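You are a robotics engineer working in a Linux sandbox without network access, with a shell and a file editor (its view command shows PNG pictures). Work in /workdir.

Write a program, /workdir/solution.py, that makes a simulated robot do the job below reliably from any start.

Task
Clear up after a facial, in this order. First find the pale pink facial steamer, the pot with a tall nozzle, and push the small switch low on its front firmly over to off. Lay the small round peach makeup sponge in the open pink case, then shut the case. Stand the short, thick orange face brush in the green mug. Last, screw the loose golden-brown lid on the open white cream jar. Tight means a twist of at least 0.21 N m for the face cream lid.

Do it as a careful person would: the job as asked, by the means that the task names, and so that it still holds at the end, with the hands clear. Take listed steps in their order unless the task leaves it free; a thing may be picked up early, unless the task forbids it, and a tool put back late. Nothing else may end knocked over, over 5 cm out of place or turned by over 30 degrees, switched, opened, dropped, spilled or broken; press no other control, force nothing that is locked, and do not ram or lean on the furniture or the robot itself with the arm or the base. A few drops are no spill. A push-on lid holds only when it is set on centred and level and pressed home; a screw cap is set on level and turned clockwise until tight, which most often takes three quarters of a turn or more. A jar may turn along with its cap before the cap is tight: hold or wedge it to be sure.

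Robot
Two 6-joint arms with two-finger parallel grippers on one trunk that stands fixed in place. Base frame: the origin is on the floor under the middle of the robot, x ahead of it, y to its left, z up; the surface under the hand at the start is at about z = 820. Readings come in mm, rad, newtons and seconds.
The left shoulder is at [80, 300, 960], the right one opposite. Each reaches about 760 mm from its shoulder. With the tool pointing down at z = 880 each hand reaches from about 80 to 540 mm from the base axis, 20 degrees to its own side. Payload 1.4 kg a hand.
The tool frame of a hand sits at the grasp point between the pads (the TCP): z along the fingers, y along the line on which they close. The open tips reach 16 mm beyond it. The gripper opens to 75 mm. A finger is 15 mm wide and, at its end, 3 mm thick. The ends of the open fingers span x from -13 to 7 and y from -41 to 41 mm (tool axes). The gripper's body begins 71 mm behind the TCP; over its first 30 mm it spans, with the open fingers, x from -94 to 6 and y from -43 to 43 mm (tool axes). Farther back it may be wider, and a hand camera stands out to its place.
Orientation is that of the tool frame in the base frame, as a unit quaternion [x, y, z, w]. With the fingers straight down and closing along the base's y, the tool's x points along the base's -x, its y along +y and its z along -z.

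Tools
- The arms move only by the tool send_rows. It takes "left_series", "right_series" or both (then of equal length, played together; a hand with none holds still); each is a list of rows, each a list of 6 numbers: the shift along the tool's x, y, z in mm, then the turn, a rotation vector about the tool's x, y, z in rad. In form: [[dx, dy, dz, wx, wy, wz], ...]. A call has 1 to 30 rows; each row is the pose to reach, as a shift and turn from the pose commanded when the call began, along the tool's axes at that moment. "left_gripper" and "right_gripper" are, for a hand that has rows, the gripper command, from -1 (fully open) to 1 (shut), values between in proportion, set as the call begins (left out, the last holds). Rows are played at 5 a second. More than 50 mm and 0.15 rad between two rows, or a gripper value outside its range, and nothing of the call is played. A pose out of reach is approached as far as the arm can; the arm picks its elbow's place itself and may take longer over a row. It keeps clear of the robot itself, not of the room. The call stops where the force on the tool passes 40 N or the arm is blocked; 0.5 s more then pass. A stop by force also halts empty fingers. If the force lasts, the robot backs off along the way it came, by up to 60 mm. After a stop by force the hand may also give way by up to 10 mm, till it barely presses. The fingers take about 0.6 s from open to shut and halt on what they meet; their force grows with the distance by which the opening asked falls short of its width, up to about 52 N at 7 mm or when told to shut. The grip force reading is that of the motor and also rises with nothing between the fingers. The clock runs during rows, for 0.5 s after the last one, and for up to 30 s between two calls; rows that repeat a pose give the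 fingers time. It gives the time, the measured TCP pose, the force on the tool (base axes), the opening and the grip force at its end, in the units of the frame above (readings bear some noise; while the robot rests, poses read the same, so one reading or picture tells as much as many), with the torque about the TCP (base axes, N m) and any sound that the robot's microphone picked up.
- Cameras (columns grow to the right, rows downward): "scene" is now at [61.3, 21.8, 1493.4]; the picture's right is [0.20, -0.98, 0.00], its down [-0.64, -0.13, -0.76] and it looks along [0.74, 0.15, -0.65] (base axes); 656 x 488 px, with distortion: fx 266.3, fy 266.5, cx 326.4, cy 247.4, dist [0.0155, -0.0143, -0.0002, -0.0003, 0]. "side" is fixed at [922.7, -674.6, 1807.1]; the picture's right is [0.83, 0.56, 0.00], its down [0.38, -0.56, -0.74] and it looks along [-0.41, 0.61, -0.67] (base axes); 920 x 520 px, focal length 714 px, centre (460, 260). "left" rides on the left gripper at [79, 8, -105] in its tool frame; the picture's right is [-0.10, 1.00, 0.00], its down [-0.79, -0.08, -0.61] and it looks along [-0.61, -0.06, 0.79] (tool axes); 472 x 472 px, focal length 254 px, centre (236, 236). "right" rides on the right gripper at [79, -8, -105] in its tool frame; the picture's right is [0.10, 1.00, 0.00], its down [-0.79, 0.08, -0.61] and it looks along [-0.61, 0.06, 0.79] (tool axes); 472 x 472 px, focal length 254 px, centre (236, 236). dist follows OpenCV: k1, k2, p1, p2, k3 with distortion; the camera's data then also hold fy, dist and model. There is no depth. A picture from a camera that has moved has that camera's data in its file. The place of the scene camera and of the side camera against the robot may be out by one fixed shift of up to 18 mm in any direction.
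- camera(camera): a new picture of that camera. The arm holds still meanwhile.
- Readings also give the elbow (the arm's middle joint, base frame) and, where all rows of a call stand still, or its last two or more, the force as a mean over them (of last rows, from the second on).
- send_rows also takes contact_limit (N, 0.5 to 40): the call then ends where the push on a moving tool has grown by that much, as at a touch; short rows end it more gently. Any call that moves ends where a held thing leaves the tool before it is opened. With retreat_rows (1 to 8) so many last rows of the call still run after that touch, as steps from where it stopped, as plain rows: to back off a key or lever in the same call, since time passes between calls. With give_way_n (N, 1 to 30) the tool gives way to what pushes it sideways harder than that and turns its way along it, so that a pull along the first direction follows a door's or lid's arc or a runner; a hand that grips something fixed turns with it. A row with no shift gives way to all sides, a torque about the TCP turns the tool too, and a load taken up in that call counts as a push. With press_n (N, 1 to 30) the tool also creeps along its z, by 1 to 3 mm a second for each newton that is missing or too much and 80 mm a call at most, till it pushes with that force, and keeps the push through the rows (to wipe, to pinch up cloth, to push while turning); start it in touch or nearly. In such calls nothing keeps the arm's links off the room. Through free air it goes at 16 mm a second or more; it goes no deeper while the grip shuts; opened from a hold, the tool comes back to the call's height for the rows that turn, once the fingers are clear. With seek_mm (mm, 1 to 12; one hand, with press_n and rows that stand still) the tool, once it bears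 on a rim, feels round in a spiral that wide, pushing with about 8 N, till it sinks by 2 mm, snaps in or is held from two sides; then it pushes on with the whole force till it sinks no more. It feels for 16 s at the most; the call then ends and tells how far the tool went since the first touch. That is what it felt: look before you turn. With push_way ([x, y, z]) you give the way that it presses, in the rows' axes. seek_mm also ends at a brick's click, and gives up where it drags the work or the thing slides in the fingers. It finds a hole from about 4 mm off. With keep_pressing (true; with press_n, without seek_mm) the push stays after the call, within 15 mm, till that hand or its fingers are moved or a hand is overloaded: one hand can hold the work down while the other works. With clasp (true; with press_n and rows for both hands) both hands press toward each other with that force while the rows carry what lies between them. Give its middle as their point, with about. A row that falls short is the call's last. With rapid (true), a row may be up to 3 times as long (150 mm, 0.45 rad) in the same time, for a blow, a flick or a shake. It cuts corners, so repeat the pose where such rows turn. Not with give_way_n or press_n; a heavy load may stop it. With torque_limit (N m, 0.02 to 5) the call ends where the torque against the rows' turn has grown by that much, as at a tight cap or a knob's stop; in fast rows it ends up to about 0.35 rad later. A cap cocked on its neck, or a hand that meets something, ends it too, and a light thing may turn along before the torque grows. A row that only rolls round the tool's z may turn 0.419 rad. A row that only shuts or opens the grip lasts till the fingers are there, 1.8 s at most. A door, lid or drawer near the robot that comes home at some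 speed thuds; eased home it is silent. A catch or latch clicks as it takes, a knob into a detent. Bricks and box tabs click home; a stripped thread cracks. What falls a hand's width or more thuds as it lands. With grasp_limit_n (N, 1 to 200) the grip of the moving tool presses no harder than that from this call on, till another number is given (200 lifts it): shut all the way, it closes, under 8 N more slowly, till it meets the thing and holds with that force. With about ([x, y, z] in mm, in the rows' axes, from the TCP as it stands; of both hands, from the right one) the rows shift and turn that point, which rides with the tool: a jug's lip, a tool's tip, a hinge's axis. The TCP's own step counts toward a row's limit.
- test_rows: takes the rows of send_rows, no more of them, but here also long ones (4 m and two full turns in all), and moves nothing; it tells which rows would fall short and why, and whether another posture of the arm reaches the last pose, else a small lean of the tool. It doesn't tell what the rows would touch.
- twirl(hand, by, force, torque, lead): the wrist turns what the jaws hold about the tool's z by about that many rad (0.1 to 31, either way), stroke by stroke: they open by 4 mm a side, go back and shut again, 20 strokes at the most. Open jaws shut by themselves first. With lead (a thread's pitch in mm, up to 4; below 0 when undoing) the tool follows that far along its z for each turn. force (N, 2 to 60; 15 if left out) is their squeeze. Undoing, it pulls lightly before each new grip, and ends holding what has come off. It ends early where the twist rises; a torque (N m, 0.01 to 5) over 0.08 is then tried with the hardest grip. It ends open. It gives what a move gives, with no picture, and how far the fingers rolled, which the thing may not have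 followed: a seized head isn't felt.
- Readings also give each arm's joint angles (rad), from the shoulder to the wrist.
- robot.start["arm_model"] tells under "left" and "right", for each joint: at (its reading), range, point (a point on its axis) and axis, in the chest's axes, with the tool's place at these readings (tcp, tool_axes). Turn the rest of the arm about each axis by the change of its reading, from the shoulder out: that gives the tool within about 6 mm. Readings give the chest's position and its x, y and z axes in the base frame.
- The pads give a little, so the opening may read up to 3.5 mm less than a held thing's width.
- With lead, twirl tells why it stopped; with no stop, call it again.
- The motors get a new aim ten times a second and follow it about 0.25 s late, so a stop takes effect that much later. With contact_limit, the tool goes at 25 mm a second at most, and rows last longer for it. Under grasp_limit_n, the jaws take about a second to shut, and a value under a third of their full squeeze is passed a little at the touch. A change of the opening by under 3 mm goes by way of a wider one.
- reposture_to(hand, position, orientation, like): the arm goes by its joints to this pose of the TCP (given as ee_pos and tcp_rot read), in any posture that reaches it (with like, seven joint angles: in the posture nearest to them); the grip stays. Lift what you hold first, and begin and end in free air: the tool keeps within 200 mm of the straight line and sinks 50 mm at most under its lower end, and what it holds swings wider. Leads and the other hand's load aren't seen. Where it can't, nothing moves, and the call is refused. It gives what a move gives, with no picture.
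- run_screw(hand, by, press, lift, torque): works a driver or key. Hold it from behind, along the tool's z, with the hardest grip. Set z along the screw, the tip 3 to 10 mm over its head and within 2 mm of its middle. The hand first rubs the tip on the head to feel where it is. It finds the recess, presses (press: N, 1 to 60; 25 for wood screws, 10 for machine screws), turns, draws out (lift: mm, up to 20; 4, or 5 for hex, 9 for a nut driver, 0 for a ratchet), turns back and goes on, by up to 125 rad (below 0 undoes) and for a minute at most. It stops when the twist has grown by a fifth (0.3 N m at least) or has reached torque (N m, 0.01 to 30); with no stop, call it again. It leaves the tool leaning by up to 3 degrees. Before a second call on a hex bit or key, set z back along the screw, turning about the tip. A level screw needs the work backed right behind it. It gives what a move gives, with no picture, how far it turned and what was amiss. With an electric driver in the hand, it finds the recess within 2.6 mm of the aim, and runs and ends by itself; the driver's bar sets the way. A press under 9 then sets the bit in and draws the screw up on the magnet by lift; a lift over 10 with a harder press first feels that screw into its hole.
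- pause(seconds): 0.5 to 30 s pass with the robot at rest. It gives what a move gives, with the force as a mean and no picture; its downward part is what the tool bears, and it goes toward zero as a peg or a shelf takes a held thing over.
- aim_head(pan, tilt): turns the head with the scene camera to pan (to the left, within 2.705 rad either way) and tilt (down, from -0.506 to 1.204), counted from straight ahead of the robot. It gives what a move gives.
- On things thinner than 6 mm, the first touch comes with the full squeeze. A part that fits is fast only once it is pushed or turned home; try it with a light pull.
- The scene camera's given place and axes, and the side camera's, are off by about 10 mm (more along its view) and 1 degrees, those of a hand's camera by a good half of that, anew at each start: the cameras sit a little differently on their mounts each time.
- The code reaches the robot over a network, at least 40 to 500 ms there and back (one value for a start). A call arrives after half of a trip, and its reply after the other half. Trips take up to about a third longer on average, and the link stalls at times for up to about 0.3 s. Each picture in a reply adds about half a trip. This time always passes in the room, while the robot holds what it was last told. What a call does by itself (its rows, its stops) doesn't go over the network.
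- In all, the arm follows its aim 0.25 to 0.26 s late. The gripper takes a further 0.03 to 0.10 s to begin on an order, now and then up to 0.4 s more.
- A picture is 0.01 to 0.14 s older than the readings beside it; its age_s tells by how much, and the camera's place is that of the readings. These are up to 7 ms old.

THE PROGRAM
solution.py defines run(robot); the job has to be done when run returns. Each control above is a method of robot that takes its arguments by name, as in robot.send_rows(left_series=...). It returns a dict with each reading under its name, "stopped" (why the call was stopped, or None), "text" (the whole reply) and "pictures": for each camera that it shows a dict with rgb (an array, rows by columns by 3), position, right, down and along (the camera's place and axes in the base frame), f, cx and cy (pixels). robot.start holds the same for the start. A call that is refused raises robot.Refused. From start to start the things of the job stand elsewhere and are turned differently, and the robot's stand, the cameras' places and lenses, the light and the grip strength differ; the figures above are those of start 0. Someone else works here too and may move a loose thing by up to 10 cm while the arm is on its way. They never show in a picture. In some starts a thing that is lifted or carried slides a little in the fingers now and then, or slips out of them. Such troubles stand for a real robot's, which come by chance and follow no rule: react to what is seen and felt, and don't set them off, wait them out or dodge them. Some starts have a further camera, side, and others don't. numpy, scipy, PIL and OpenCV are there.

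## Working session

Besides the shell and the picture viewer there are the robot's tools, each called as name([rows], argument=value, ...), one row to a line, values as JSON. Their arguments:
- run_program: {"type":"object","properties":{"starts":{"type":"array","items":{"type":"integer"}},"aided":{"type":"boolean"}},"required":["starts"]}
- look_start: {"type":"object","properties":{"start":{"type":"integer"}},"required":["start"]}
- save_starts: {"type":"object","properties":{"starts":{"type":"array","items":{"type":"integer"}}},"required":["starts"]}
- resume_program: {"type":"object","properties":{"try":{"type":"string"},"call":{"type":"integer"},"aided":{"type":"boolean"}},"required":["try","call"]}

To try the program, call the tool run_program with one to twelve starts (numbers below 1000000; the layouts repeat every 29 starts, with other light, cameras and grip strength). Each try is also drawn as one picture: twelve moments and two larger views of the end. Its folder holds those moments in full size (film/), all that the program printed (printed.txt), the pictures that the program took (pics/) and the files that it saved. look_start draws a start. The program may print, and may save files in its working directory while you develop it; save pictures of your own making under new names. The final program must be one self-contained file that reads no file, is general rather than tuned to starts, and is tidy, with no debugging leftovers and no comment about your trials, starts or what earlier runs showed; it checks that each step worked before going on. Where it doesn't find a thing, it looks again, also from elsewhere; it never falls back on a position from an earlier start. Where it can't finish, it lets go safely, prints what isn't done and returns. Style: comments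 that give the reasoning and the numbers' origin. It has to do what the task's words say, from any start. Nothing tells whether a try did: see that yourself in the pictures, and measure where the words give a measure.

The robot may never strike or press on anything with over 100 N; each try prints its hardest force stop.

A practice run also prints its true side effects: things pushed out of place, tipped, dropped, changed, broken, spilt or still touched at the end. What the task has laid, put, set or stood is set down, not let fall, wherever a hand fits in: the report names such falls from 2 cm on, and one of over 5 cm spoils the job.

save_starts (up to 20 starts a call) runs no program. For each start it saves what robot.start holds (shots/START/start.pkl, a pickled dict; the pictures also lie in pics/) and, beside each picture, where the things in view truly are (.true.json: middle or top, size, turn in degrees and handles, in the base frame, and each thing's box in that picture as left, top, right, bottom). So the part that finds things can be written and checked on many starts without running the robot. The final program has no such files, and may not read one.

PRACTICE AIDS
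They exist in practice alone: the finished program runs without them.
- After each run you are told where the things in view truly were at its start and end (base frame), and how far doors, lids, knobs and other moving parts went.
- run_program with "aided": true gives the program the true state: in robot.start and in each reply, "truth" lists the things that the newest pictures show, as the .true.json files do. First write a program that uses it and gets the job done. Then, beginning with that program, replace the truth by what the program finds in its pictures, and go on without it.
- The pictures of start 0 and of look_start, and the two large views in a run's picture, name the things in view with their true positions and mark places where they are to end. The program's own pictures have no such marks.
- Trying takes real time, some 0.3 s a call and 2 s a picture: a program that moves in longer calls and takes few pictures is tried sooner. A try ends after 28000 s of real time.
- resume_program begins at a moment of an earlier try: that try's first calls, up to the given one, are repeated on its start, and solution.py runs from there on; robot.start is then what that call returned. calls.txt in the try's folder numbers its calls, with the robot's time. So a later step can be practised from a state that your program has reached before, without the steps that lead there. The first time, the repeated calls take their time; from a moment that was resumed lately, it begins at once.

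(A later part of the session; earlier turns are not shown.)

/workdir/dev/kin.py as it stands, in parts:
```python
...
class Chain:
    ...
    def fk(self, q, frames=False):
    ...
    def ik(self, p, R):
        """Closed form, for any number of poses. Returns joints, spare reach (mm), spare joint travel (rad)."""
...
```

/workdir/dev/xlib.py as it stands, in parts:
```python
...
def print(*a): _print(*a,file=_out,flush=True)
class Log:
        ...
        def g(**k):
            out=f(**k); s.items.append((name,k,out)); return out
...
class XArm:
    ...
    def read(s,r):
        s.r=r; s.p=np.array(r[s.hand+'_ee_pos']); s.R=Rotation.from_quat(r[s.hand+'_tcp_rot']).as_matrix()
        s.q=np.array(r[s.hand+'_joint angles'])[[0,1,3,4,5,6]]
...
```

View /workdir/v/a.png

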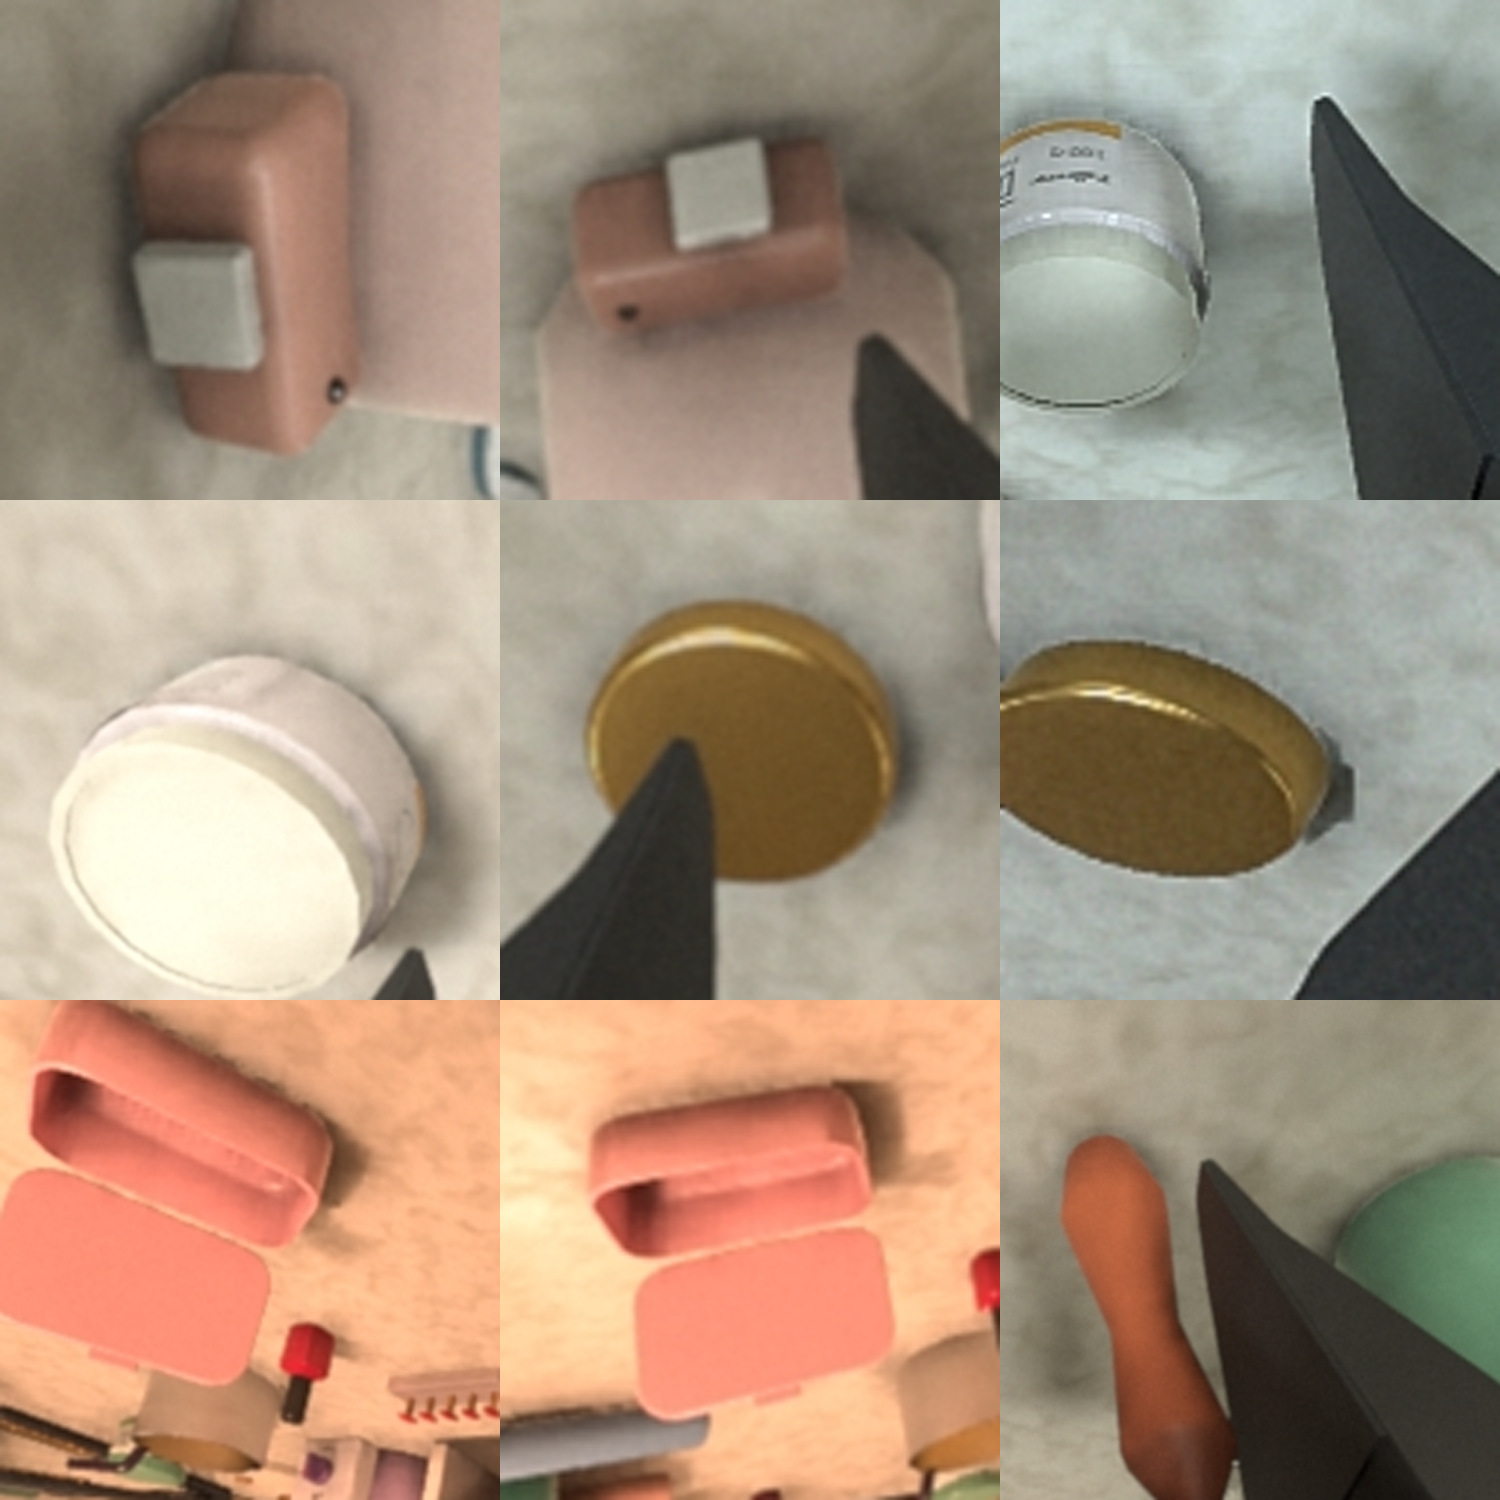

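```bash
cd /workdir; mkdir -p src; cat > src/a_geom.py <<'E'
"""Clear up after a facial: steamer off, sponge into its case, case shut, brush into the mug, lid onto the jar.

The scene camera finds the things roughly.  Every picture, the hand cameras' too, is matched against the things'
outlines, and a Kalman filter learns from these matches both where the things stand and how far the cameras and
joints are off their readings.  All planning is done in that corrected frame.  Units are mm, rad and newtons.
"""
import math

import cv2
import numpy as np
from scipy.spatial.transform import Rotation

DEG = math.pi / 180
UP = np.array([0.0, 0.0, 1.0])
TABLE = 820.0  # the counter's height as the brief gives it; the filter absorbs what it is off by


class Trouble(Exception):
    """A step cannot be done, or did not work."""


# ---------------------------------------------------------------------------------------------------- geometry

def unit(v):
    v = np.asarray(v, float)
    return v / (np.linalg.norm(v, axis=-1, keepdims=True) + 1e-12)


def norm(v):
    return np.linalg.norm(v, axis=-1)


def rot(vector):
    return Rotation.from_rotvec(np.asarray(vector, float)).as_matrix()


def rotvec(R):
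    return Rotation.from_matrix(R).as_rotvec()


def heading(angle):
    return np.stack([np.cos(angle), np.sin(angle), np.zeros(np.shape(angle))], -1)


def about_z(angle):
    return rot(np.multiply.outer(angle, UP))


def tool_axes(azimuth, lean=0.0, roll=0.0):
    """Fingers down with the camera behind, rolled about their length, then leaned toward the azimuth."""
    tip = rot(np.multiply.outer(lean, [0.0, -1.0, 0.0]))
    return about_z(azimuth) @ tip @ about_z(roll) @ np.diag([-1.0, 1.0, -1.0])


def grid(*axes):
    return [g.ravel() for g in np.meshgrid(*axes, indexing="ij")]


class Chain:
    """An arm's kinematics in closed form, for any number of poses at once.

    Its own angles are: the swing of the arm's plane, the upper arm's rise, the elbow's bend, the wrist's pitch,
    the wrist's lean out of the plane, and the roll.  The last two axes meet in one point, the wrist.
    """

    def __init__(self, model, chest):
        real = [0, 1, 3, 4, 5, 6]  # the third of the seven joints is a dummy
        point, axis = np.array(model["point"])[real] + chest, unit(np.array(model["axis"])[real])
        tcp = np.array(model["tcp"]) + chest
        axes = Rotation.from_matrix(np.array(model["tool_axes"]).T).as_matrix()
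        wrist = point[5] + axis[5] * ((point[4] - point[5]) @ axis[5])
        self.foot = np.array([point[0, 0], point[0, 1], point[1, 2]])
        self.offset = norm(point[1] - self.foot)
        self.upper, self.fore, self.knuckle = norm(np.diff(np.vstack([point[1:4], wrist]), axis=0))
        self.wrist = axes.T @ (wrist - tcp)
        sign = np.sign([axis[0, 2], -1, 1, 1, axis[4, 0], axis[5, 2]])
        travel = (np.array(model["range"])[real] - np.array(model["at"])[real, None]) * sign[:, None]
        self.limits = np.sort(self.solve(tcp, axes)[0][:, None] + travel)

    def solve(self, p, R):
        """Angles for a TCP pose, and the reach that is left over (below 0 where the pose is too far)."""
        w = p + R @ self.wrist - self.foot
        swing = np.arctan2(w[..., 1], w[..., 0])
        out, x, z = heading(swing), R[..., 0], R[..., 2]
        pitch = np.arctan2((z * out).sum(-1), -z[..., 2])
        r = norm(w[..., :2]) - self.offset - self.knuckle * np.sin(pitch)
        h = w[..., 2] + self.knuckle * np.cos(pitch)
        span = np.hypot(r, h)
        bend = np.arccos(np.clip((span ** 2 - self.upper ** 2 - self.fore ** 2) / (2 * self.upper * self.fore), -1, 1))
        rise = np.arctan2(h, r) + np.arctan2(self.fore * np.sin(bend), self.upper + self.fore * np.cos(bend))
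        hinge = out * np.cos(pitch)[..., None] + UP * np.sin(pitch)[..., None]
        lean = np.arcsin(np.clip((z * np.cross(UP, out)).sum(-1), -1, 1))
        roll = np.arctan2((x * np.cross(z, hinge)).sum(-1), -(x * hinge).sum(-1))
        q = np.stack(np.broadcast_arrays(swing, rise, bend, rise - bend - pitch, lean, roll), -1)
        return q, self.upper + self.fore - span

    def slack(self, q):
        """How far the angles are from the nearest joint stop."""
        return np.minimum(q - self.limits[:, 0], self.limits[:, 1] - q).min(-1)

    def links(self, q):
        """TCP pose, and the places of the elbow, the pitch joint and the wrist."""
        swing, rise, bend, flex, lean, roll = np.moveaxis(q, -1, 0)
        out = heading(swing)

        def in_plane(angle):
            return out * np.cos(angle)[..., None] + UP * np.sin(angle)[..., None]

        elbow = self.foot + self.offset * out + self.upper * in_plane(rise)
        joint = elbow + self.fore * in_plane(rise - bend)
        hinge, ahead = in_plane(rise - bend - flex), in_plane(rise - bend - flex - math.pi / 2)
        wrist = joint + self.knuckle * ahead
        z = ahead * np.cos(lean)[..., None] + np.cross(UP, out) * np.sin(lean)[..., None]
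        x = np.cross(z, hinge) * np.sin(roll)[..., None] - hinge * np.cos(roll)[..., None]
        R = np.stack([x, np.cross(z, x), z], -1)
        return wrist - R @ self.wrist, R, elbow, joint, wrist

    def pose(self, q):
        return self.links(np.asarray(q))[:2]

E
cat > src/b_shapes.py <<'E'

# ------------------------------------------------------------------------------------------------------ shapes
# A thing's pose is seven numbers: its foot (x, y, z), two tilts, its turn, and the angle of its hinged part.
# Its shape is a list of convex parts.  The sizes were measured in close pictures.

SPONGE_R, SPONGE_H = 26.5, 28.0
CASE_L, CASE_W, CASE_H = 50.0, 34.0, 36.0  # half length, half width, height; the hinge runs along +y of its frame
HINGE = np.array([0.0, 34.0, 38.0])
BRUSH = [(0, 10.5), (5, 12.4), (24, 15.6), (40, 14), (68, 8.3), (82, 8.2), (102, 10.8), (112, 6.3), (118, 2)]
MUG_R, MUG_H = 38.0, 98.0
JAR_R, JAR_H, NECK_R = 30.0, 46.0, 27.0
LID_R, LID_H = 29.0, 13.0
PIVOT = np.array([0.0, 0.0, 16.0])  # the steamer's frame sits under its rocker's axle, x pointing into the pot
CIRCLE = heading(np.linspace(0, 2 * math.pi, 48, endpoint=False))


def lathe(profile):
    """Points on a body of revolution, from (height, radius) pairs."""
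    return np.vstack([r * CIRCLE + z * UP for z, r in profile])


def rounded_box(low, high, radius):
    corners = np.stack(grid(*zip(np.add(low, radius), np.subtract(high, radius))), -1)
    ball = lathe([(math.sin(a), math.cos(a)) for a in np.linspace(-1.57, 1.57, 5)])[::4]
    return (corners[:, None] + ball * radius).reshape(-1, 3)


def case_ring(z, inset=0.0, corner=16.0):
    return np.sign(CIRCLE + 1e-9) * [CASE_L - corner, CASE_W - corner, 0] + CIRCLE * (corner - inset) + z * UP


PARTS = {
    "sponge": [lathe([(14 + 14 * np.sign(a) * abs(math.sin(a)) ** 1.15, SPONGE_R * math.cos(a) ** 1.15)
                      for a in np.linspace(-1.5, 1.5, 15)])],
    "brush": [lathe(BRUSH[:5]), lathe(BRUSH[4:6]), lathe(BRUSH[5:])],
    "mug": [lathe([(0, 28), (4, 31), (MUG_H, MUG_R)])],
    "lid": [lathe([(0, LID_R), (10, LID_R), (12.2, LID_R - 1), (LID_H, LID_R - 3)])],
    "jar": [lathe([(JAR_H, NECK_R)]), lathe([(37, NECK_R), (JAR_H, NECK_R)]),
            lathe([(0, JAR_R - 3), (3, JAR_R), (32, JAR_R), (36, JAR_R - 2)])],
    "case": [np.vstack([case_ring(0, 4), case_ring(5), case_ring(CASE_H)]),
             np.vstack([case_ring(37), case_ring(41)])],
    "steamer": [rounded_box([-3.5, -8, 5], [0, 8, 27], 0.8), rounded_box([0, -28, 1], [24, 18, 31], 3),
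                lathe([(2, 40), (20, 52), (45, 55), (80, 49), (115, 39)]) + [72, -5, 0]],
}
HEIGHT = {"sponge": SPONGE_H, "brush": 118, "mug": MUG_H, "lid": LID_H, "jar": JAR_H, "case": 60, "steamer": 30}


def attitude(pose):
    return about_z(pose[5]) @ rot([pose[3], pose[4], 0])


def place(points, pose):
    return pose[:3] + np.asarray(points, float) @ attitude(pose).T


def swung(points, angle):
    """Points of the shut case lid, in the case's frame, once it stands open by an angle."""
    return HINGE + (np.asarray(points, float) - HINGE) @ rot([-angle, 0, 0]).T


def shape(name, pose):
    parts = list(PARTS[name])
    if name == "case":
        parts[1] = swung(parts[1], pose[6])
    if name == "steamer":
        parts[0] = PIVOT + (parts[0] - PIVOT) @ rot([0, pose[6], 0]).T
    foot, axes = pose[:3], attitude(pose)
    return [foot + part @ axes.T for part in parts]


def standing(x, y, turn=0.0, hinge=0.0):
    return np.array([x, y, TABLE, 0.0, 0.0, turn, hinge])

E
cat > dev/t2.py <<'E'
import pickle
exec(open('src/a_geom.py').read()); exec(open('src/b_shapes.py').read())
np.set_printoptions(suppress=True,precision=3,linewidth=200)
s=pickle.load(open('shots/3/start.pkl','rb'))
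import sys; sys.path.insert(0,'dev'); import kin
for h in ['left','right']:
    c=Chain(s['arm_model'][h],np.array(s['chest position'])); o=kin.Chain(s['arm_model'][h],np.array(s['chest position']))
    print(np.degrees(c.limits).T)
    for k in range(4):
        q=o.at+np.random.uniform(-.7,.7,6); p,R=o.fk(q); qq,sp=c.solve(p,R); p2,R2=c.pose(qq)
        print(p2-p,abs(R2-R).max(),c.slack(qq),o.ik(p,R)[2])
for z in (835,865,925,1000,1040):
  print(z,[ (int(le),max([r for r in range(250,790,2) if (lambda q:q[1]>2 and c.slack(q[0])>0.03)(c.solve(np.array([60+r,-300,z]),tool_axes(0.,le*DEG)))],default=0)) for le in (0,10,20,30,40,50,60)])
E
python3 dev/t2.py
```

```text
[[-172.997  -27.978  -11.722 -164.26   -87.994 -118.006]
 [ 148.003  178.022  161.278   11.74    88.007  117.994]]
[ 0.  0. -0.] 4.440892098500626e-16 -0.10209997403447812 -0.10209997403445814
[ 0.  0. -0.] 3.3306690738754696e-16 0.19742266353695048 0.19742266353690874
[-0. -0.  0.] 4.440892098500626e-16 -0.27971224031350583 -0.27971224031343245
[ 0. -0.  0.] 3.3306690738754696e-16 0.7273484577044846 0.7273484577044833
[[-148.002  -27.987  -11.746 -164.242  -87.999 -117.995]
 [ 172.998  178.013  161.254   11.758   88.001  118.005]]
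[ 0.  0. -0.] 5.551115123125783e-16 0.3799959994162685 0.37999599941626805
[-0.  0.  0.] 3.885780586188048e-16 -0.08110537481535929 -0.08110537481535851
[0. 0. 0.] 4.440892098500626e-16 0.8572473420713808 0.857247342071366
[0. 0. 0.] 4.440892098500626e-16 0.3198988488326265 0.3198988488326051
835 [(0, 476), (10, 518), (20, 560), (30, 604), (40, 646), (50, 686), (60, 718)]
865 [(0, 468), (10, 510), (20, 554), (30, 598), (40, 640), (50, 680), (60, 716)]
925 [(0, 432), (10, 488), (20, 532), (30, 576), (40, 622), (50, 666), (60, 704)]
1000 [(0, 342), (10, 430), (20, 490), (30, 538), (40, 588), (50, 636), (60, 680)]
1040 [(0, 0), (10, 370), (20, 456), (30, 512), (40, 562), (50, 614), (60, 660)]
```

```bash
cd /workdir && ls -la . src dev runs && cat src/a_geom.py src/b_shapes.py
```

```text
.:
total 116
drwxr-xr-x  9 agent agent  4096 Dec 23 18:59 .
drwxr-xr-x 22 root  root   4096 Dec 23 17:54 ..
-rw-r--r--  1 agent agent 57344 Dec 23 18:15 all.txt
drwxr-xr-x  2 agent agent  4096 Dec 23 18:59 dev
-rw-r--r--  1 agent agent   438 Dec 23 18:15 dump.py
-rw-r--r--  1 agent agent  1095 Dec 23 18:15 dump2.py
drwxr-xr-x  2 agent agent  4096 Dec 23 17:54 pics
drwxr-xr-x  9 agent agent  4096 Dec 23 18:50 runs
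drwxr-xr-x 62 agent agent  4096 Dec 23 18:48 shots
-rw-r--r--  1 agent agent  7454 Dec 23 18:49 solution.py
drwxr-xr-x  2 agent agent  4096 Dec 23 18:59 src
drwxr-xr-x  3 agent agent  4096 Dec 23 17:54 start0
-rw-r--r--  1 agent agent   939 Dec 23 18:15 tr.py
drwxr-xr-x  2 agent agent  4096 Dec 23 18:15 v

dev:
total 208
drwxr-xr-x 2 agent agent   4096 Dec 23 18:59 .
drwxr-xr-x 9 agent agent   4096 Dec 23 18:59 ..
-rw-r--r-- 1 agent agent   1583 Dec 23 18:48 cams.py
-rw-r--r-- 1 agent agent   1540 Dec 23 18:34 col.py
-rw-r--r-- 1 agent agent   1041 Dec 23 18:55 g2.py
-rw-r--r-- 1 agent agent   1024 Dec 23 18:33 grip_view.py
-rw-r--r-- 1 agent agent   3574 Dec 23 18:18 kin.py
-rw-r--r-- 1 agent agent    766 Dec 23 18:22 mont.py
-rw-r--r-- 1 agent agent 135616 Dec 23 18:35 pnp.pkl
-rw-r--r-- 1 agent agent   2534 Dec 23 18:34 pnp.py
-rw-r--r-- 1 agent agent   3233 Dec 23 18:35 pnp2.py
-rw-r--r-- 1 agent agent   1957 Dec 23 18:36 pnp3.py
-rw-r--r-- 1 agent agent    443 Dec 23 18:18 t1.py
-rw-r--r-- 1 agent agent    839 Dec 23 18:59 t2.py
-rw-r--r-- 1 agent agent   2703 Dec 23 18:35 vis0.py
-rw-r--r-- 1 agent agent   1446 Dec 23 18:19 x1.py
-rw-r--r-- 1 agent agent   2048 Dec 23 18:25 x2.py
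-rw-r--r-- 1 agent agent   1447 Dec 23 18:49 x3.py
-rw-r--r-- 1 agent agent   2433 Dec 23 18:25 xlib.py

runs:
total 36
drwxr-xr-x 9 agent agent 4096 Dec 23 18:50 .
drwxr-xr-x 9 agent agent 4096 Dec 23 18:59 ..
drwxr-xr-x 4 agent agent 4096 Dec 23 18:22 003_start0
drwxr-xr-x 4 agent agent 4096 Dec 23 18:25 004_start0
drwxr-xr-x 4 agent agent 4096 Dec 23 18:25 004_start23
drwxr-xr-x 4 agent agent 4096 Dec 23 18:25 004_start4
drwxr-xr-x 4 agent agent 4096 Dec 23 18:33 005_start0
drwxr-xr-x 4 agent agent 4096 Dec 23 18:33 005_start4
drwxr-xr-x 4 agent agent 4096 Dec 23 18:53 007_start0

src:
total 20
drwxr-xr-x 2 agent agent 4096 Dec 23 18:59 .
drwxr-xr-x 9 agent agent 4096 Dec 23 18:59 ..
-rw-r--r-- 1 agent agent 5216 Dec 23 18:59 a_geom.py
-rw-r--r-- 1 agent agent 3235 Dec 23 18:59 b_shapes.py
"""Clear up after a facial: steamer off, sponge into its case, case shut, brush into the mug, lid onto the jar.

The scene camera finds the things roughly.  Every picture, the hand cameras' too, is matched against the things'
outlines, and a Kalman filter learns from these matches both where the things stand and how far the cameras and
joints are off their readings.  All planning is done in that corrected frame.  Units are mm, rad and newtons.
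"""
import math

import cv2
import numpy as np
from scipy.spatial.transform import Rotation

DEG = math.pi / 180
UP = np.array([0.0, 0.0, 1.0])
TABLE = 820.0  # the counter's height as the brief gives it; the filter absorbs what it is off by


class Trouble(Exception):
    """A step cannot be done, or did not work."""


# ---------------------------------------------------------------------------------------------------- geometry

def unit(v):
    v = np.asarray(v, float)
    return v / (np.linalg.norm(v, axis=-1, keepdims=True) + 1e-12)


def norm(v):
    return np.linalg.norm(v, axis=-1)


def rot(vector):
    return Rotation.from_rotvec(np.asarray(vector, float)).as_matrix()


def rotvec(R):
    return Rotation.from_matrix(R).as_rotvec()


def heading(angle):
    return np.stack([np.cos(angle), np.sin(angle), np.zeros(np.shape(angle))], -1)


def about_z(angle):
    return rot(np.multiply.outer(angle, UP))


def tool_axes(azimuth, lean=0.0, roll=0.0):
    """Fingers down with the camera behind, rolled about their length, then leaned toward the azimuth."""
    tip = rot(np.multiply.outer(lean, [0.0, -1.0, 0.0]))
    return about_z(azimuth) @ tip @ about_z(roll) @ np.diag([-1.0, 1.0, -1.0])


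def grid(*axes):
    return [g.ravel() for g in np.meshgrid(*axes, indexing="ij")]


class Chain:
    """An arm's kinematics in closed form, for any number of poses at once.

    Its own angles are: the swing of the arm's plane, the upper arm's rise, the elbow's bend, the wrist's pitch,
    the wrist's lean out of the plane, and the roll.  The last two axes meet in one point, the wrist.
    """

    def __init__(self, model, chest):
        real = [0, 1, 3, 4, 5, 6]  # the third of the seven joints is a dummy
        point, axis = np.array(model["point"])[real] + chest, unit(np.array(model["axis"])[real])
        tcp = np.array(model["tcp"]) + chest
        axes = Rotation.from_matrix(np.array(model["tool_axes"]).T).as_matrix()
        wrist = point[5] + axis[5] * ((point[4] - point[5]) @ axis[5])
        self.foot = np.array([point[0, 0], point[0, 1], point[1, 2]])
        self.offset = norm(point[1] - self.foot)
        self.upper, self.fore, self.knuckle = norm(np.diff(np.vstack([point[1:4], wrist]), axis=0))
        self.wrist = axes.T @ (wrist - tcp)
        sign = np.sign([axis[0, 2], -1, 1, 1, axis[4, 0], axis[5, 2]])
        travel = (np.array(model["range"])[real] - np.array(model["at"])[real, None]) * sign[:, None]
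        self.limits = np.sort(self.solve(tcp, axes)[0][:, None] + travel)

    def solve(self, p, R):
        """Angles for a TCP pose, and the reach that is left over (below 0 where the pose is too far)."""
        w = p + R @ self.wrist - self.foot
        swing = np.arctan2(w[..., 1], w[..., 0])
        out, x, z = heading(swing), R[..., 0], R[..., 2]
        pitch = np.arctan2((z * out).sum(-1), -z[..., 2])
        r = norm(w[..., :2]) - self.offset - self.knuckle * np.sin(pitch)
        h = w[..., 2] + self.knuckle * np.cos(pitch)
        span = np.hypot(r, h)
        bend = np.arccos(np.clip((span ** 2 - self.upper ** 2 - self.fore ** 2) / (2 * self.upper * self.fore), -1, 1))
        rise = np.arctan2(h, r) + np.arctan2(self.fore * np.sin(bend), self.upper + self.fore * np.cos(bend))
        hinge = out * np.cos(pitch)[..., None] + UP * np.sin(pitch)[..., None]
        lean = np.arcsin(np.clip((z * np.cross(UP, out)).sum(-1), -1, 1))
        roll = np.arctan2((x * np.cross(z, hinge)).sum(-1), -(x * hinge).sum(-1))
        q = np.stack(np.broadcast_arrays(swing, rise, bend, rise - bend - pitch, lean, roll), -1)
        return q, self.upper + self.fore - span

    def slack(self, q):
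        """How far the angles are from the nearest joint stop."""
        return np.minimum(q - self.limits[:, 0], self.limits[:, 1] - q).min(-1)

    def links(self, q):
        """TCP pose, and the places of the elbow, the pitch joint and the wrist."""
        swing, rise, bend, flex, lean, roll = np.moveaxis(q, -1, 0)
        out = heading(swing)

        def in_plane(angle):
            return out * np.cos(angle)[..., None] + UP * np.sin(angle)[..., None]

        elbow = self.foot + self.offset * out + self.upper * in_plane(rise)
        joint = elbow + self.fore * in_plane(rise - bend)
        hinge, ahead = in_plane(rise - bend - flex), in_plane(rise - bend - flex - math.pi / 2)
        wrist = joint + self.knuckle * ahead
        z = ahead * np.cos(lean)[..., None] + np.cross(UP, out) * np.sin(lean)[..., None]
        x = np.cross(z, hinge) * np.sin(roll)[..., None] - hinge * np.cos(roll)[..., None]
        R = np.stack([x, np.cross(z, x), z], -1)
        return wrist - R @ self.wrist, R, elbow, joint, wrist

    def pose(self, q):
        return self.links(np.asarray(q))[:2]


# ------------------------------------------------------------------------------------------------------ shapes
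# A thing's pose is seven numbers: its foot (x, y, z), two tilts, its turn, and the angle of its hinged part.
# Its shape is a list of convex parts.  The sizes were measured in close pictures.

SPONGE_R, SPONGE_H = 26.5, 28.0
CASE_L, CASE_W, CASE_H = 50.0, 34.0, 36.0  # half length, half width, height; the hinge runs along +y of its frame
HINGE = np.array([0.0, 34.0, 38.0])
BRUSH = [(0, 10.5), (5, 12.4), (24, 15.6), (40, 14), (68, 8.3), (82, 8.2), (102, 10.8), (112, 6.3), (118, 2)]
MUG_R, MUG_H = 38.0, 98.0
JAR_R, JAR_H, NECK_R = 30.0, 46.0, 27.0
LID_R, LID_H = 29.0, 13.0
PIVOT = np.array([0.0, 0.0, 16.0])  # the steamer's frame sits under its rocker's axle, x pointing into the pot
CIRCLE = heading(np.linspace(0, 2 * math.pi, 48, endpoint=False))


def lathe(profile):
    """Points on a body of revolution, from (height, radius) pairs."""
    return np.vstack([r * CIRCLE + z * UP for z, r in profile])


def rounded_box(low, high, radius):
    corners = np.stack(grid(*zip(np.add(low, radius), np.subtract(high, radius))), -1)
    ball = lathe([(math.sin(a), math.cos(a)) for a in np.linspace(-1.57, 1.57, 5)])[::4]
    return (corners[:, None] + ball * radius).reshape(-1, 3)


def case_ring(z, inset=0.0, corner=16.0):
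    return np.sign(CIRCLE + 1e-9) * [CASE_L - corner, CASE_W - corner, 0] + CIRCLE * (corner - inset) + z * UP


PARTS = {
    "sponge": [lathe([(14 + 14 * np.sign(a) * abs(math.sin(a)) ** 1.15, SPONGE_R * math.cos(a) ** 1.15)
                      for a in np.linspace(-1.5, 1.5, 15)])],
    "brush": [lathe(BRUSH[:5]), lathe(BRUSH[4:6]), lathe(BRUSH[5:])],
    "mug": [lathe([(0, 28), (4, 31), (MUG_H, MUG_R)])],
    "lid": [lathe([(0, LID_R), (10, LID_R), (12.2, LID_R - 1), (LID_H, LID_R - 3)])],
    "jar": [lathe([(JAR_H, NECK_R)]), lathe([(37, NECK_R), (JAR_H, NECK_R)]),
            lathe([(0, JAR_R - 3), (3, JAR_R), (32, JAR_R), (36, JAR_R - 2)])],
    "case": [np.vstack([case_ring(0, 4), case_ring(5), case_ring(CASE_H)]),
             np.vstack([case_ring(37), case_ring(41)])],
    "steamer": [rounded_box([-3.5, -8, 5], [0, 8, 27], 0.8), rounded_box([0, -28, 1], [24, 18, 31], 3),
                lathe([(2, 40), (20, 52), (45, 55), (80, 49), (115, 39)]) + [72, -5, 0]],
}
HEIGHT = {"sponge": SPONGE_H, "brush": 118, "mug": MUG_H, "lid": LID_H, "jar": JAR_H, "case": 60, "steamer": 30}


def attitude(pose):
    return about_z(pose[5]) @ rot([pose[3], pose[4], 0])


def place(points, pose):
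    return pose[:3] + np.asarray(points, float) @ attitude(pose).T


def swung(points, angle):
    """Points of the shut case lid, in the case's frame, once it stands open by an angle."""
    return HINGE + (np.asarray(points, float) - HINGE) @ rot([-angle, 0, 0]).T


def shape(name, pose):
    parts = list(PARTS[name])
    if name == "case":
        parts[1] = swung(parts[1], pose[6])
    if name == "steamer":
        parts[0] = PIVOT + (parts[0] - PIVOT) @ rot([0, pose[6], 0]).T
    foot, axes = pose[:3], attitude(pose)
    return [foot + part @ axes.T for part in parts]


def standing(x, y, turn=0.0, hinge=0.0):
    return np.array([x, y, TABLE, 0.0, 0.0, turn, hinge])
```

```bash
cd /workdir && cat dev/xlib.py dev/vis0.py && cat tr.py && cat dev/mont.py
```

```text
import pickle, os
np.set_printoptions(suppress=True,precision=2,linewidth=200)
_out=open('out.txt','w')
_print=print
def print(*a): _print(*a,file=_out,flush=True)
class Log:
    def __init__(s,robot): s.r=robot; s.items=[('start',{},robot.start)]; s.start=robot.start; s.Refused=robot.Refused
    def __getattr__(s,name):
        f=getattr(s.r,name)
        def g(**k):
            out=f(**k); s.items.append((name,k,out)); return out
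        return g
    def save(s): pickle.dump(s.items,open('log.pkl','wb'))

class XArm:
    def __init__(s,robot,hand):
        s.robot=robot; s.hand=hand
        s.chain=Chain(robot.start['arm_model'][hand],np.array(robot.start['chest position']))
        s.read(robot.start); s.cp,s.cR=s.p.copy(),s.R.copy()
    def read(s,r):
        s.r=r; s.p=np.array(r[s.hand+'_ee_pos']); s.R=Rotation.from_quat(r[s.hand+'_tcp_rot']).as_matrix()
        s.q=np.array(r[s.hand+'_joint angles'])[[0,1,3,4,5,6]]
    def play(s,poses,grip=None,**k):
        for i in range(0,len(poses),30):
            part=poses[i:i+30]
            rows=[list(map(float,np.r_[s.cR.T@(p-s.cp),rotvec(s.cR.T@R)])) for p,R in part]
            kw={s.hand+'_series':rows}
            if grip is not None: kw[s.hand+'_gripper']=grip
            r=s.robot.send_rows(**kw,**k); s.read(r); s.cp,s.cR=part[-1]
            print(s.hand,'cmd',s.cp,'err',s.p-s.cp,np.degrees(rotvec(s.R@s.cR.T)),'dq',np.degrees(s.q-s.chain.ik(s.cp,s.cR)[0]),'F',r[s.hand+'_wrist_force'],r[s.hand+'_ft_torque'],'w',r[s.hand+'_width'],r['stopped'],r['clock'],list(r.get('pictures',{})))
            if r['stopped']: print(r['text']); break
        return r
    def line(s,p,R=None,step=30,**k):
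        p=np.array(p,float); R=s.cR if R is None else R
        w=rotvec(R@s.cR.T); n=max(1,int(math.ceil(max(np.linalg.norm(p-s.cp)/step,np.linalg.norm(w)/0.12))))
        return s.play([(s.cp+(p-s.cp)*t,rot(w*t)@s.cR) for t in np.arange(1,n+1)/n],**k)
    def joint(s,p,R,**k):
        q0=s.chain.ik(s.cp,s.cR)[0]; q1,a,b=s.chain.ik(np.array(p,float),R)
        if a<0 or b<0: print('UNREACHABLE',p,a,b,q1); return
        n=2
        while True:
            P=[s.chain.fk(q0+(q1-q0)*t) for t in np.arange(n+1)/n]
            if all(np.linalg.norm(a[0]-b[0])<45 and np.linalg.norm(rotvec(a[1].T@b[1]))<0.14 for a,b in zip(P,P[1:])): break
            n+=1
        return s.play(P[1:],**k)
    def cam(s): return s.robot.camera(camera=s.hand)
rad=math.radians
import pickle,sys; sys.path.insert(0,'dev')
from kin import *
from scipy.optimize import least_squares
np.set_printoptions(suppress=True,precision=2,linewidth=200)
class View:
    def __init__(s,pic):
        s.pic=pic; s.rgb=pic['rgb'].astype(np.float32); s.p=np.array(pic['position'],float)
        s.C=Rotation.from_matrix(np.array([pic['right'],pic['down'],pic['along']]).T).as_matrix()
        s.f=np.array([pic['f'],pic.get('fy',pic['f'])]); s.c=np.array([pic['cx'],pic['cy']])-0.5
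        s.dist=np.array(pic.get('dist',np.zeros(5)),float)
        px=s.rgb[::3,::3].reshape(-1,3); g=px[:,1]
        ok=(g>90)&(abs(np.log((px[:,0]+4)/(g+4)))<0.15)&(abs(np.log((px[:,2]+4)/(g+4))+.08)<0.18)
        s.white=np.median(px[ok],0)
        n=np.log((cv2.GaussianBlur(s.rgb,(0,0),0.8)+4)/(s.white+4))
        s.a=n[...,0]-n[...,1]; s.b=n[...,1]-n[...,2]; s.l=np.exp(n.max(2))
    def project(s,P):
        v=(np.asarray(P,float)-s.p)@s.C; xy=v[...,:2]/v[...,2:]
        r=(xy*xy).sum(-1,keepdims=True)
        return xy*(1+s.dist[0]*r+s.dist[1]*r*r)*s.f+s.c
    def ray(s,uv):
        xy=cv2.undistortPoints(((np.asarray(uv,float).reshape(-1,1,2)-s.c)/s.f),np.eye(3),s.dist).reshape(-1,2)
        return np.c_[xy,np.ones(len(xy))]@s.C.T
    def mask(s,k):
        a,b,l=s.a,s.b,s.l
        if k=='lid': return (b>0.25)&(a>0.08)&(b>a*1.2)&(l>0.2)
        if k=='sponge': return (a>0.12)&(a<0.42)&(b>0.0)&(b<a*0.7)&(l>0.5)
        if k=='brush': return (a>0.35)&(b>0.08)&(b<a*0.7)&(l>0.3)
        if k=='mug': return (a<-0.18)&(b>0.0)&(l>0.2)
        if k=='case': return (a>0.13)&(b<-0.02)&(l>0.3)
        if k=='box': return (a>0.2)&(b>0.0)&(b<a*.7)&(l>0.3)
def sample(img,uv):
    uv=uv.astype(np.float32); return cv2.remap(img,uv[...,0],uv[...,1],cv2.INTER_LINEAR,borderMode=cv2.BORDER_REPLICATE)
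def edge_points(v,mask):
    """subpixel contour of a blob"""
    c=max(cv2.findContours(mask.astype(np.uint8),cv2.RETR_EXTERNAL,cv2.CHAIN_APPROX_NONE)[0],key=len)[:,0].astype(float)
    from scipy.ndimage import gaussian_filter1d as gf
    c=gf(c,1.5,axis=0,mode='wrap'); t=unit(gf(c,2.5,axis=0,mode='wrap',order=1)+1e-9); n=np.c_[-t[:,1],t[:,0]]
    if (n*(c-c.mean(0))).sum()<0: n=-n
    S=np.arange(-4,4.01,.25)
    for _ in range(2):
        P=sample(v.rgb,c[:,None]+S[None,:,None]*n[:,None])
        i,o=P[:,4:8].mean(1),P[:,-8:-4].mean(1); d=i-o
        w=((P[:,6:-6]-o[:,None])*d[:,None]).sum(-1)/((d*d).sum(-1)[:,None]+1e-6)
        c=c+n*((np.clip(w,0,1).mean(1)-.5)*5.25)[:,None]
    P=sample(v.rgb,c[:,None]+np.array([3.,4])[None,:,None]*n[:,None]).max(-1).min(-1)
    ok=(P>0.42*v.white.max())&(c.min(1)>4)&(c[:,0]<v.rgb.shape[1]-5)&(c[:,1]<v.rgb.shape[0]-5)
    return c[ok],n[ok],ok.mean()
import json,pickle,sys,glob
import numpy as np
def truth(i):
    T={}
    for f in glob.glob(f'shots/{i}/pics/*.true.json'):
        for t in json.load(open(f))['things']:
            k=t['name']+('_top' if 'top' in t else '')
            T.setdefault(k,t)
    return T
if __name__=='__main__':
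  for i in range(40):
    s=pickle.load(open(f'shots/{i}/start.pkl','rb'))
    T=truth(i)
    def g(k,yaw=False):
        t=T.get(k)
        if not t: return '   --   '
        c=t['centre']; return f"({c[0]:.0f},{c[1]:.0f}"+(f",{t['yaw']:.0f})" if yaw else ')')
    print(i,len(s['pictures']),'L',np.round(s['left_ee_pos']).astype(int),'R',np.round(s['right_ee_pos']).astype(int),'sw',g('steamer switch'),'sp',g('makeup sponge'),'case',g('travel soap case',1),T['travel soap case lid']['now'],'br',g('silicone face brush'),T.get('silicone face brush',{}).get('tilt'),'mug',g('tooth mug',1),'jar',g('face cream jar'),'lid',g('face cream lid'))
import sys,cv2,numpy as np,glob,os
def mont(files,out,cols=4,scale=1.0):
    ims=[]
    for f in files:
        im=cv2.imread(f) if isinstance(f,str) else f.copy()
        if scale!=1: im=cv2.resize(im,None,fx=scale,fy=scale,interpolation=cv2.INTER_AREA if scale<1 else cv2.INTER_CUBIC)
        if isinstance(f,str): cv2.putText(im,os.path.basename(f)[:-4],(5,18),0,0.6,(0,0,255),2)
        ims.append(im)
    h=max(i.shape[0] for i in ims); w=max(i.shape[1] for i in ims)
    rows=(len(ims)+cols-1)//cols
    M=np.zeros((rows*h,cols*w,3),np.uint8)
    for k,im in enumerate(ims): M[k//cols*h:k//cols*h+im.shape[0],k%cols*w:k%cols*w+im.shape[1]]=im
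    cv2.imwrite(out,M)
if __name__=='__main__':
    mont(sys.argv[3:],'v/a.png',int(sys.argv[1]),float(sys.argv[2]))
```

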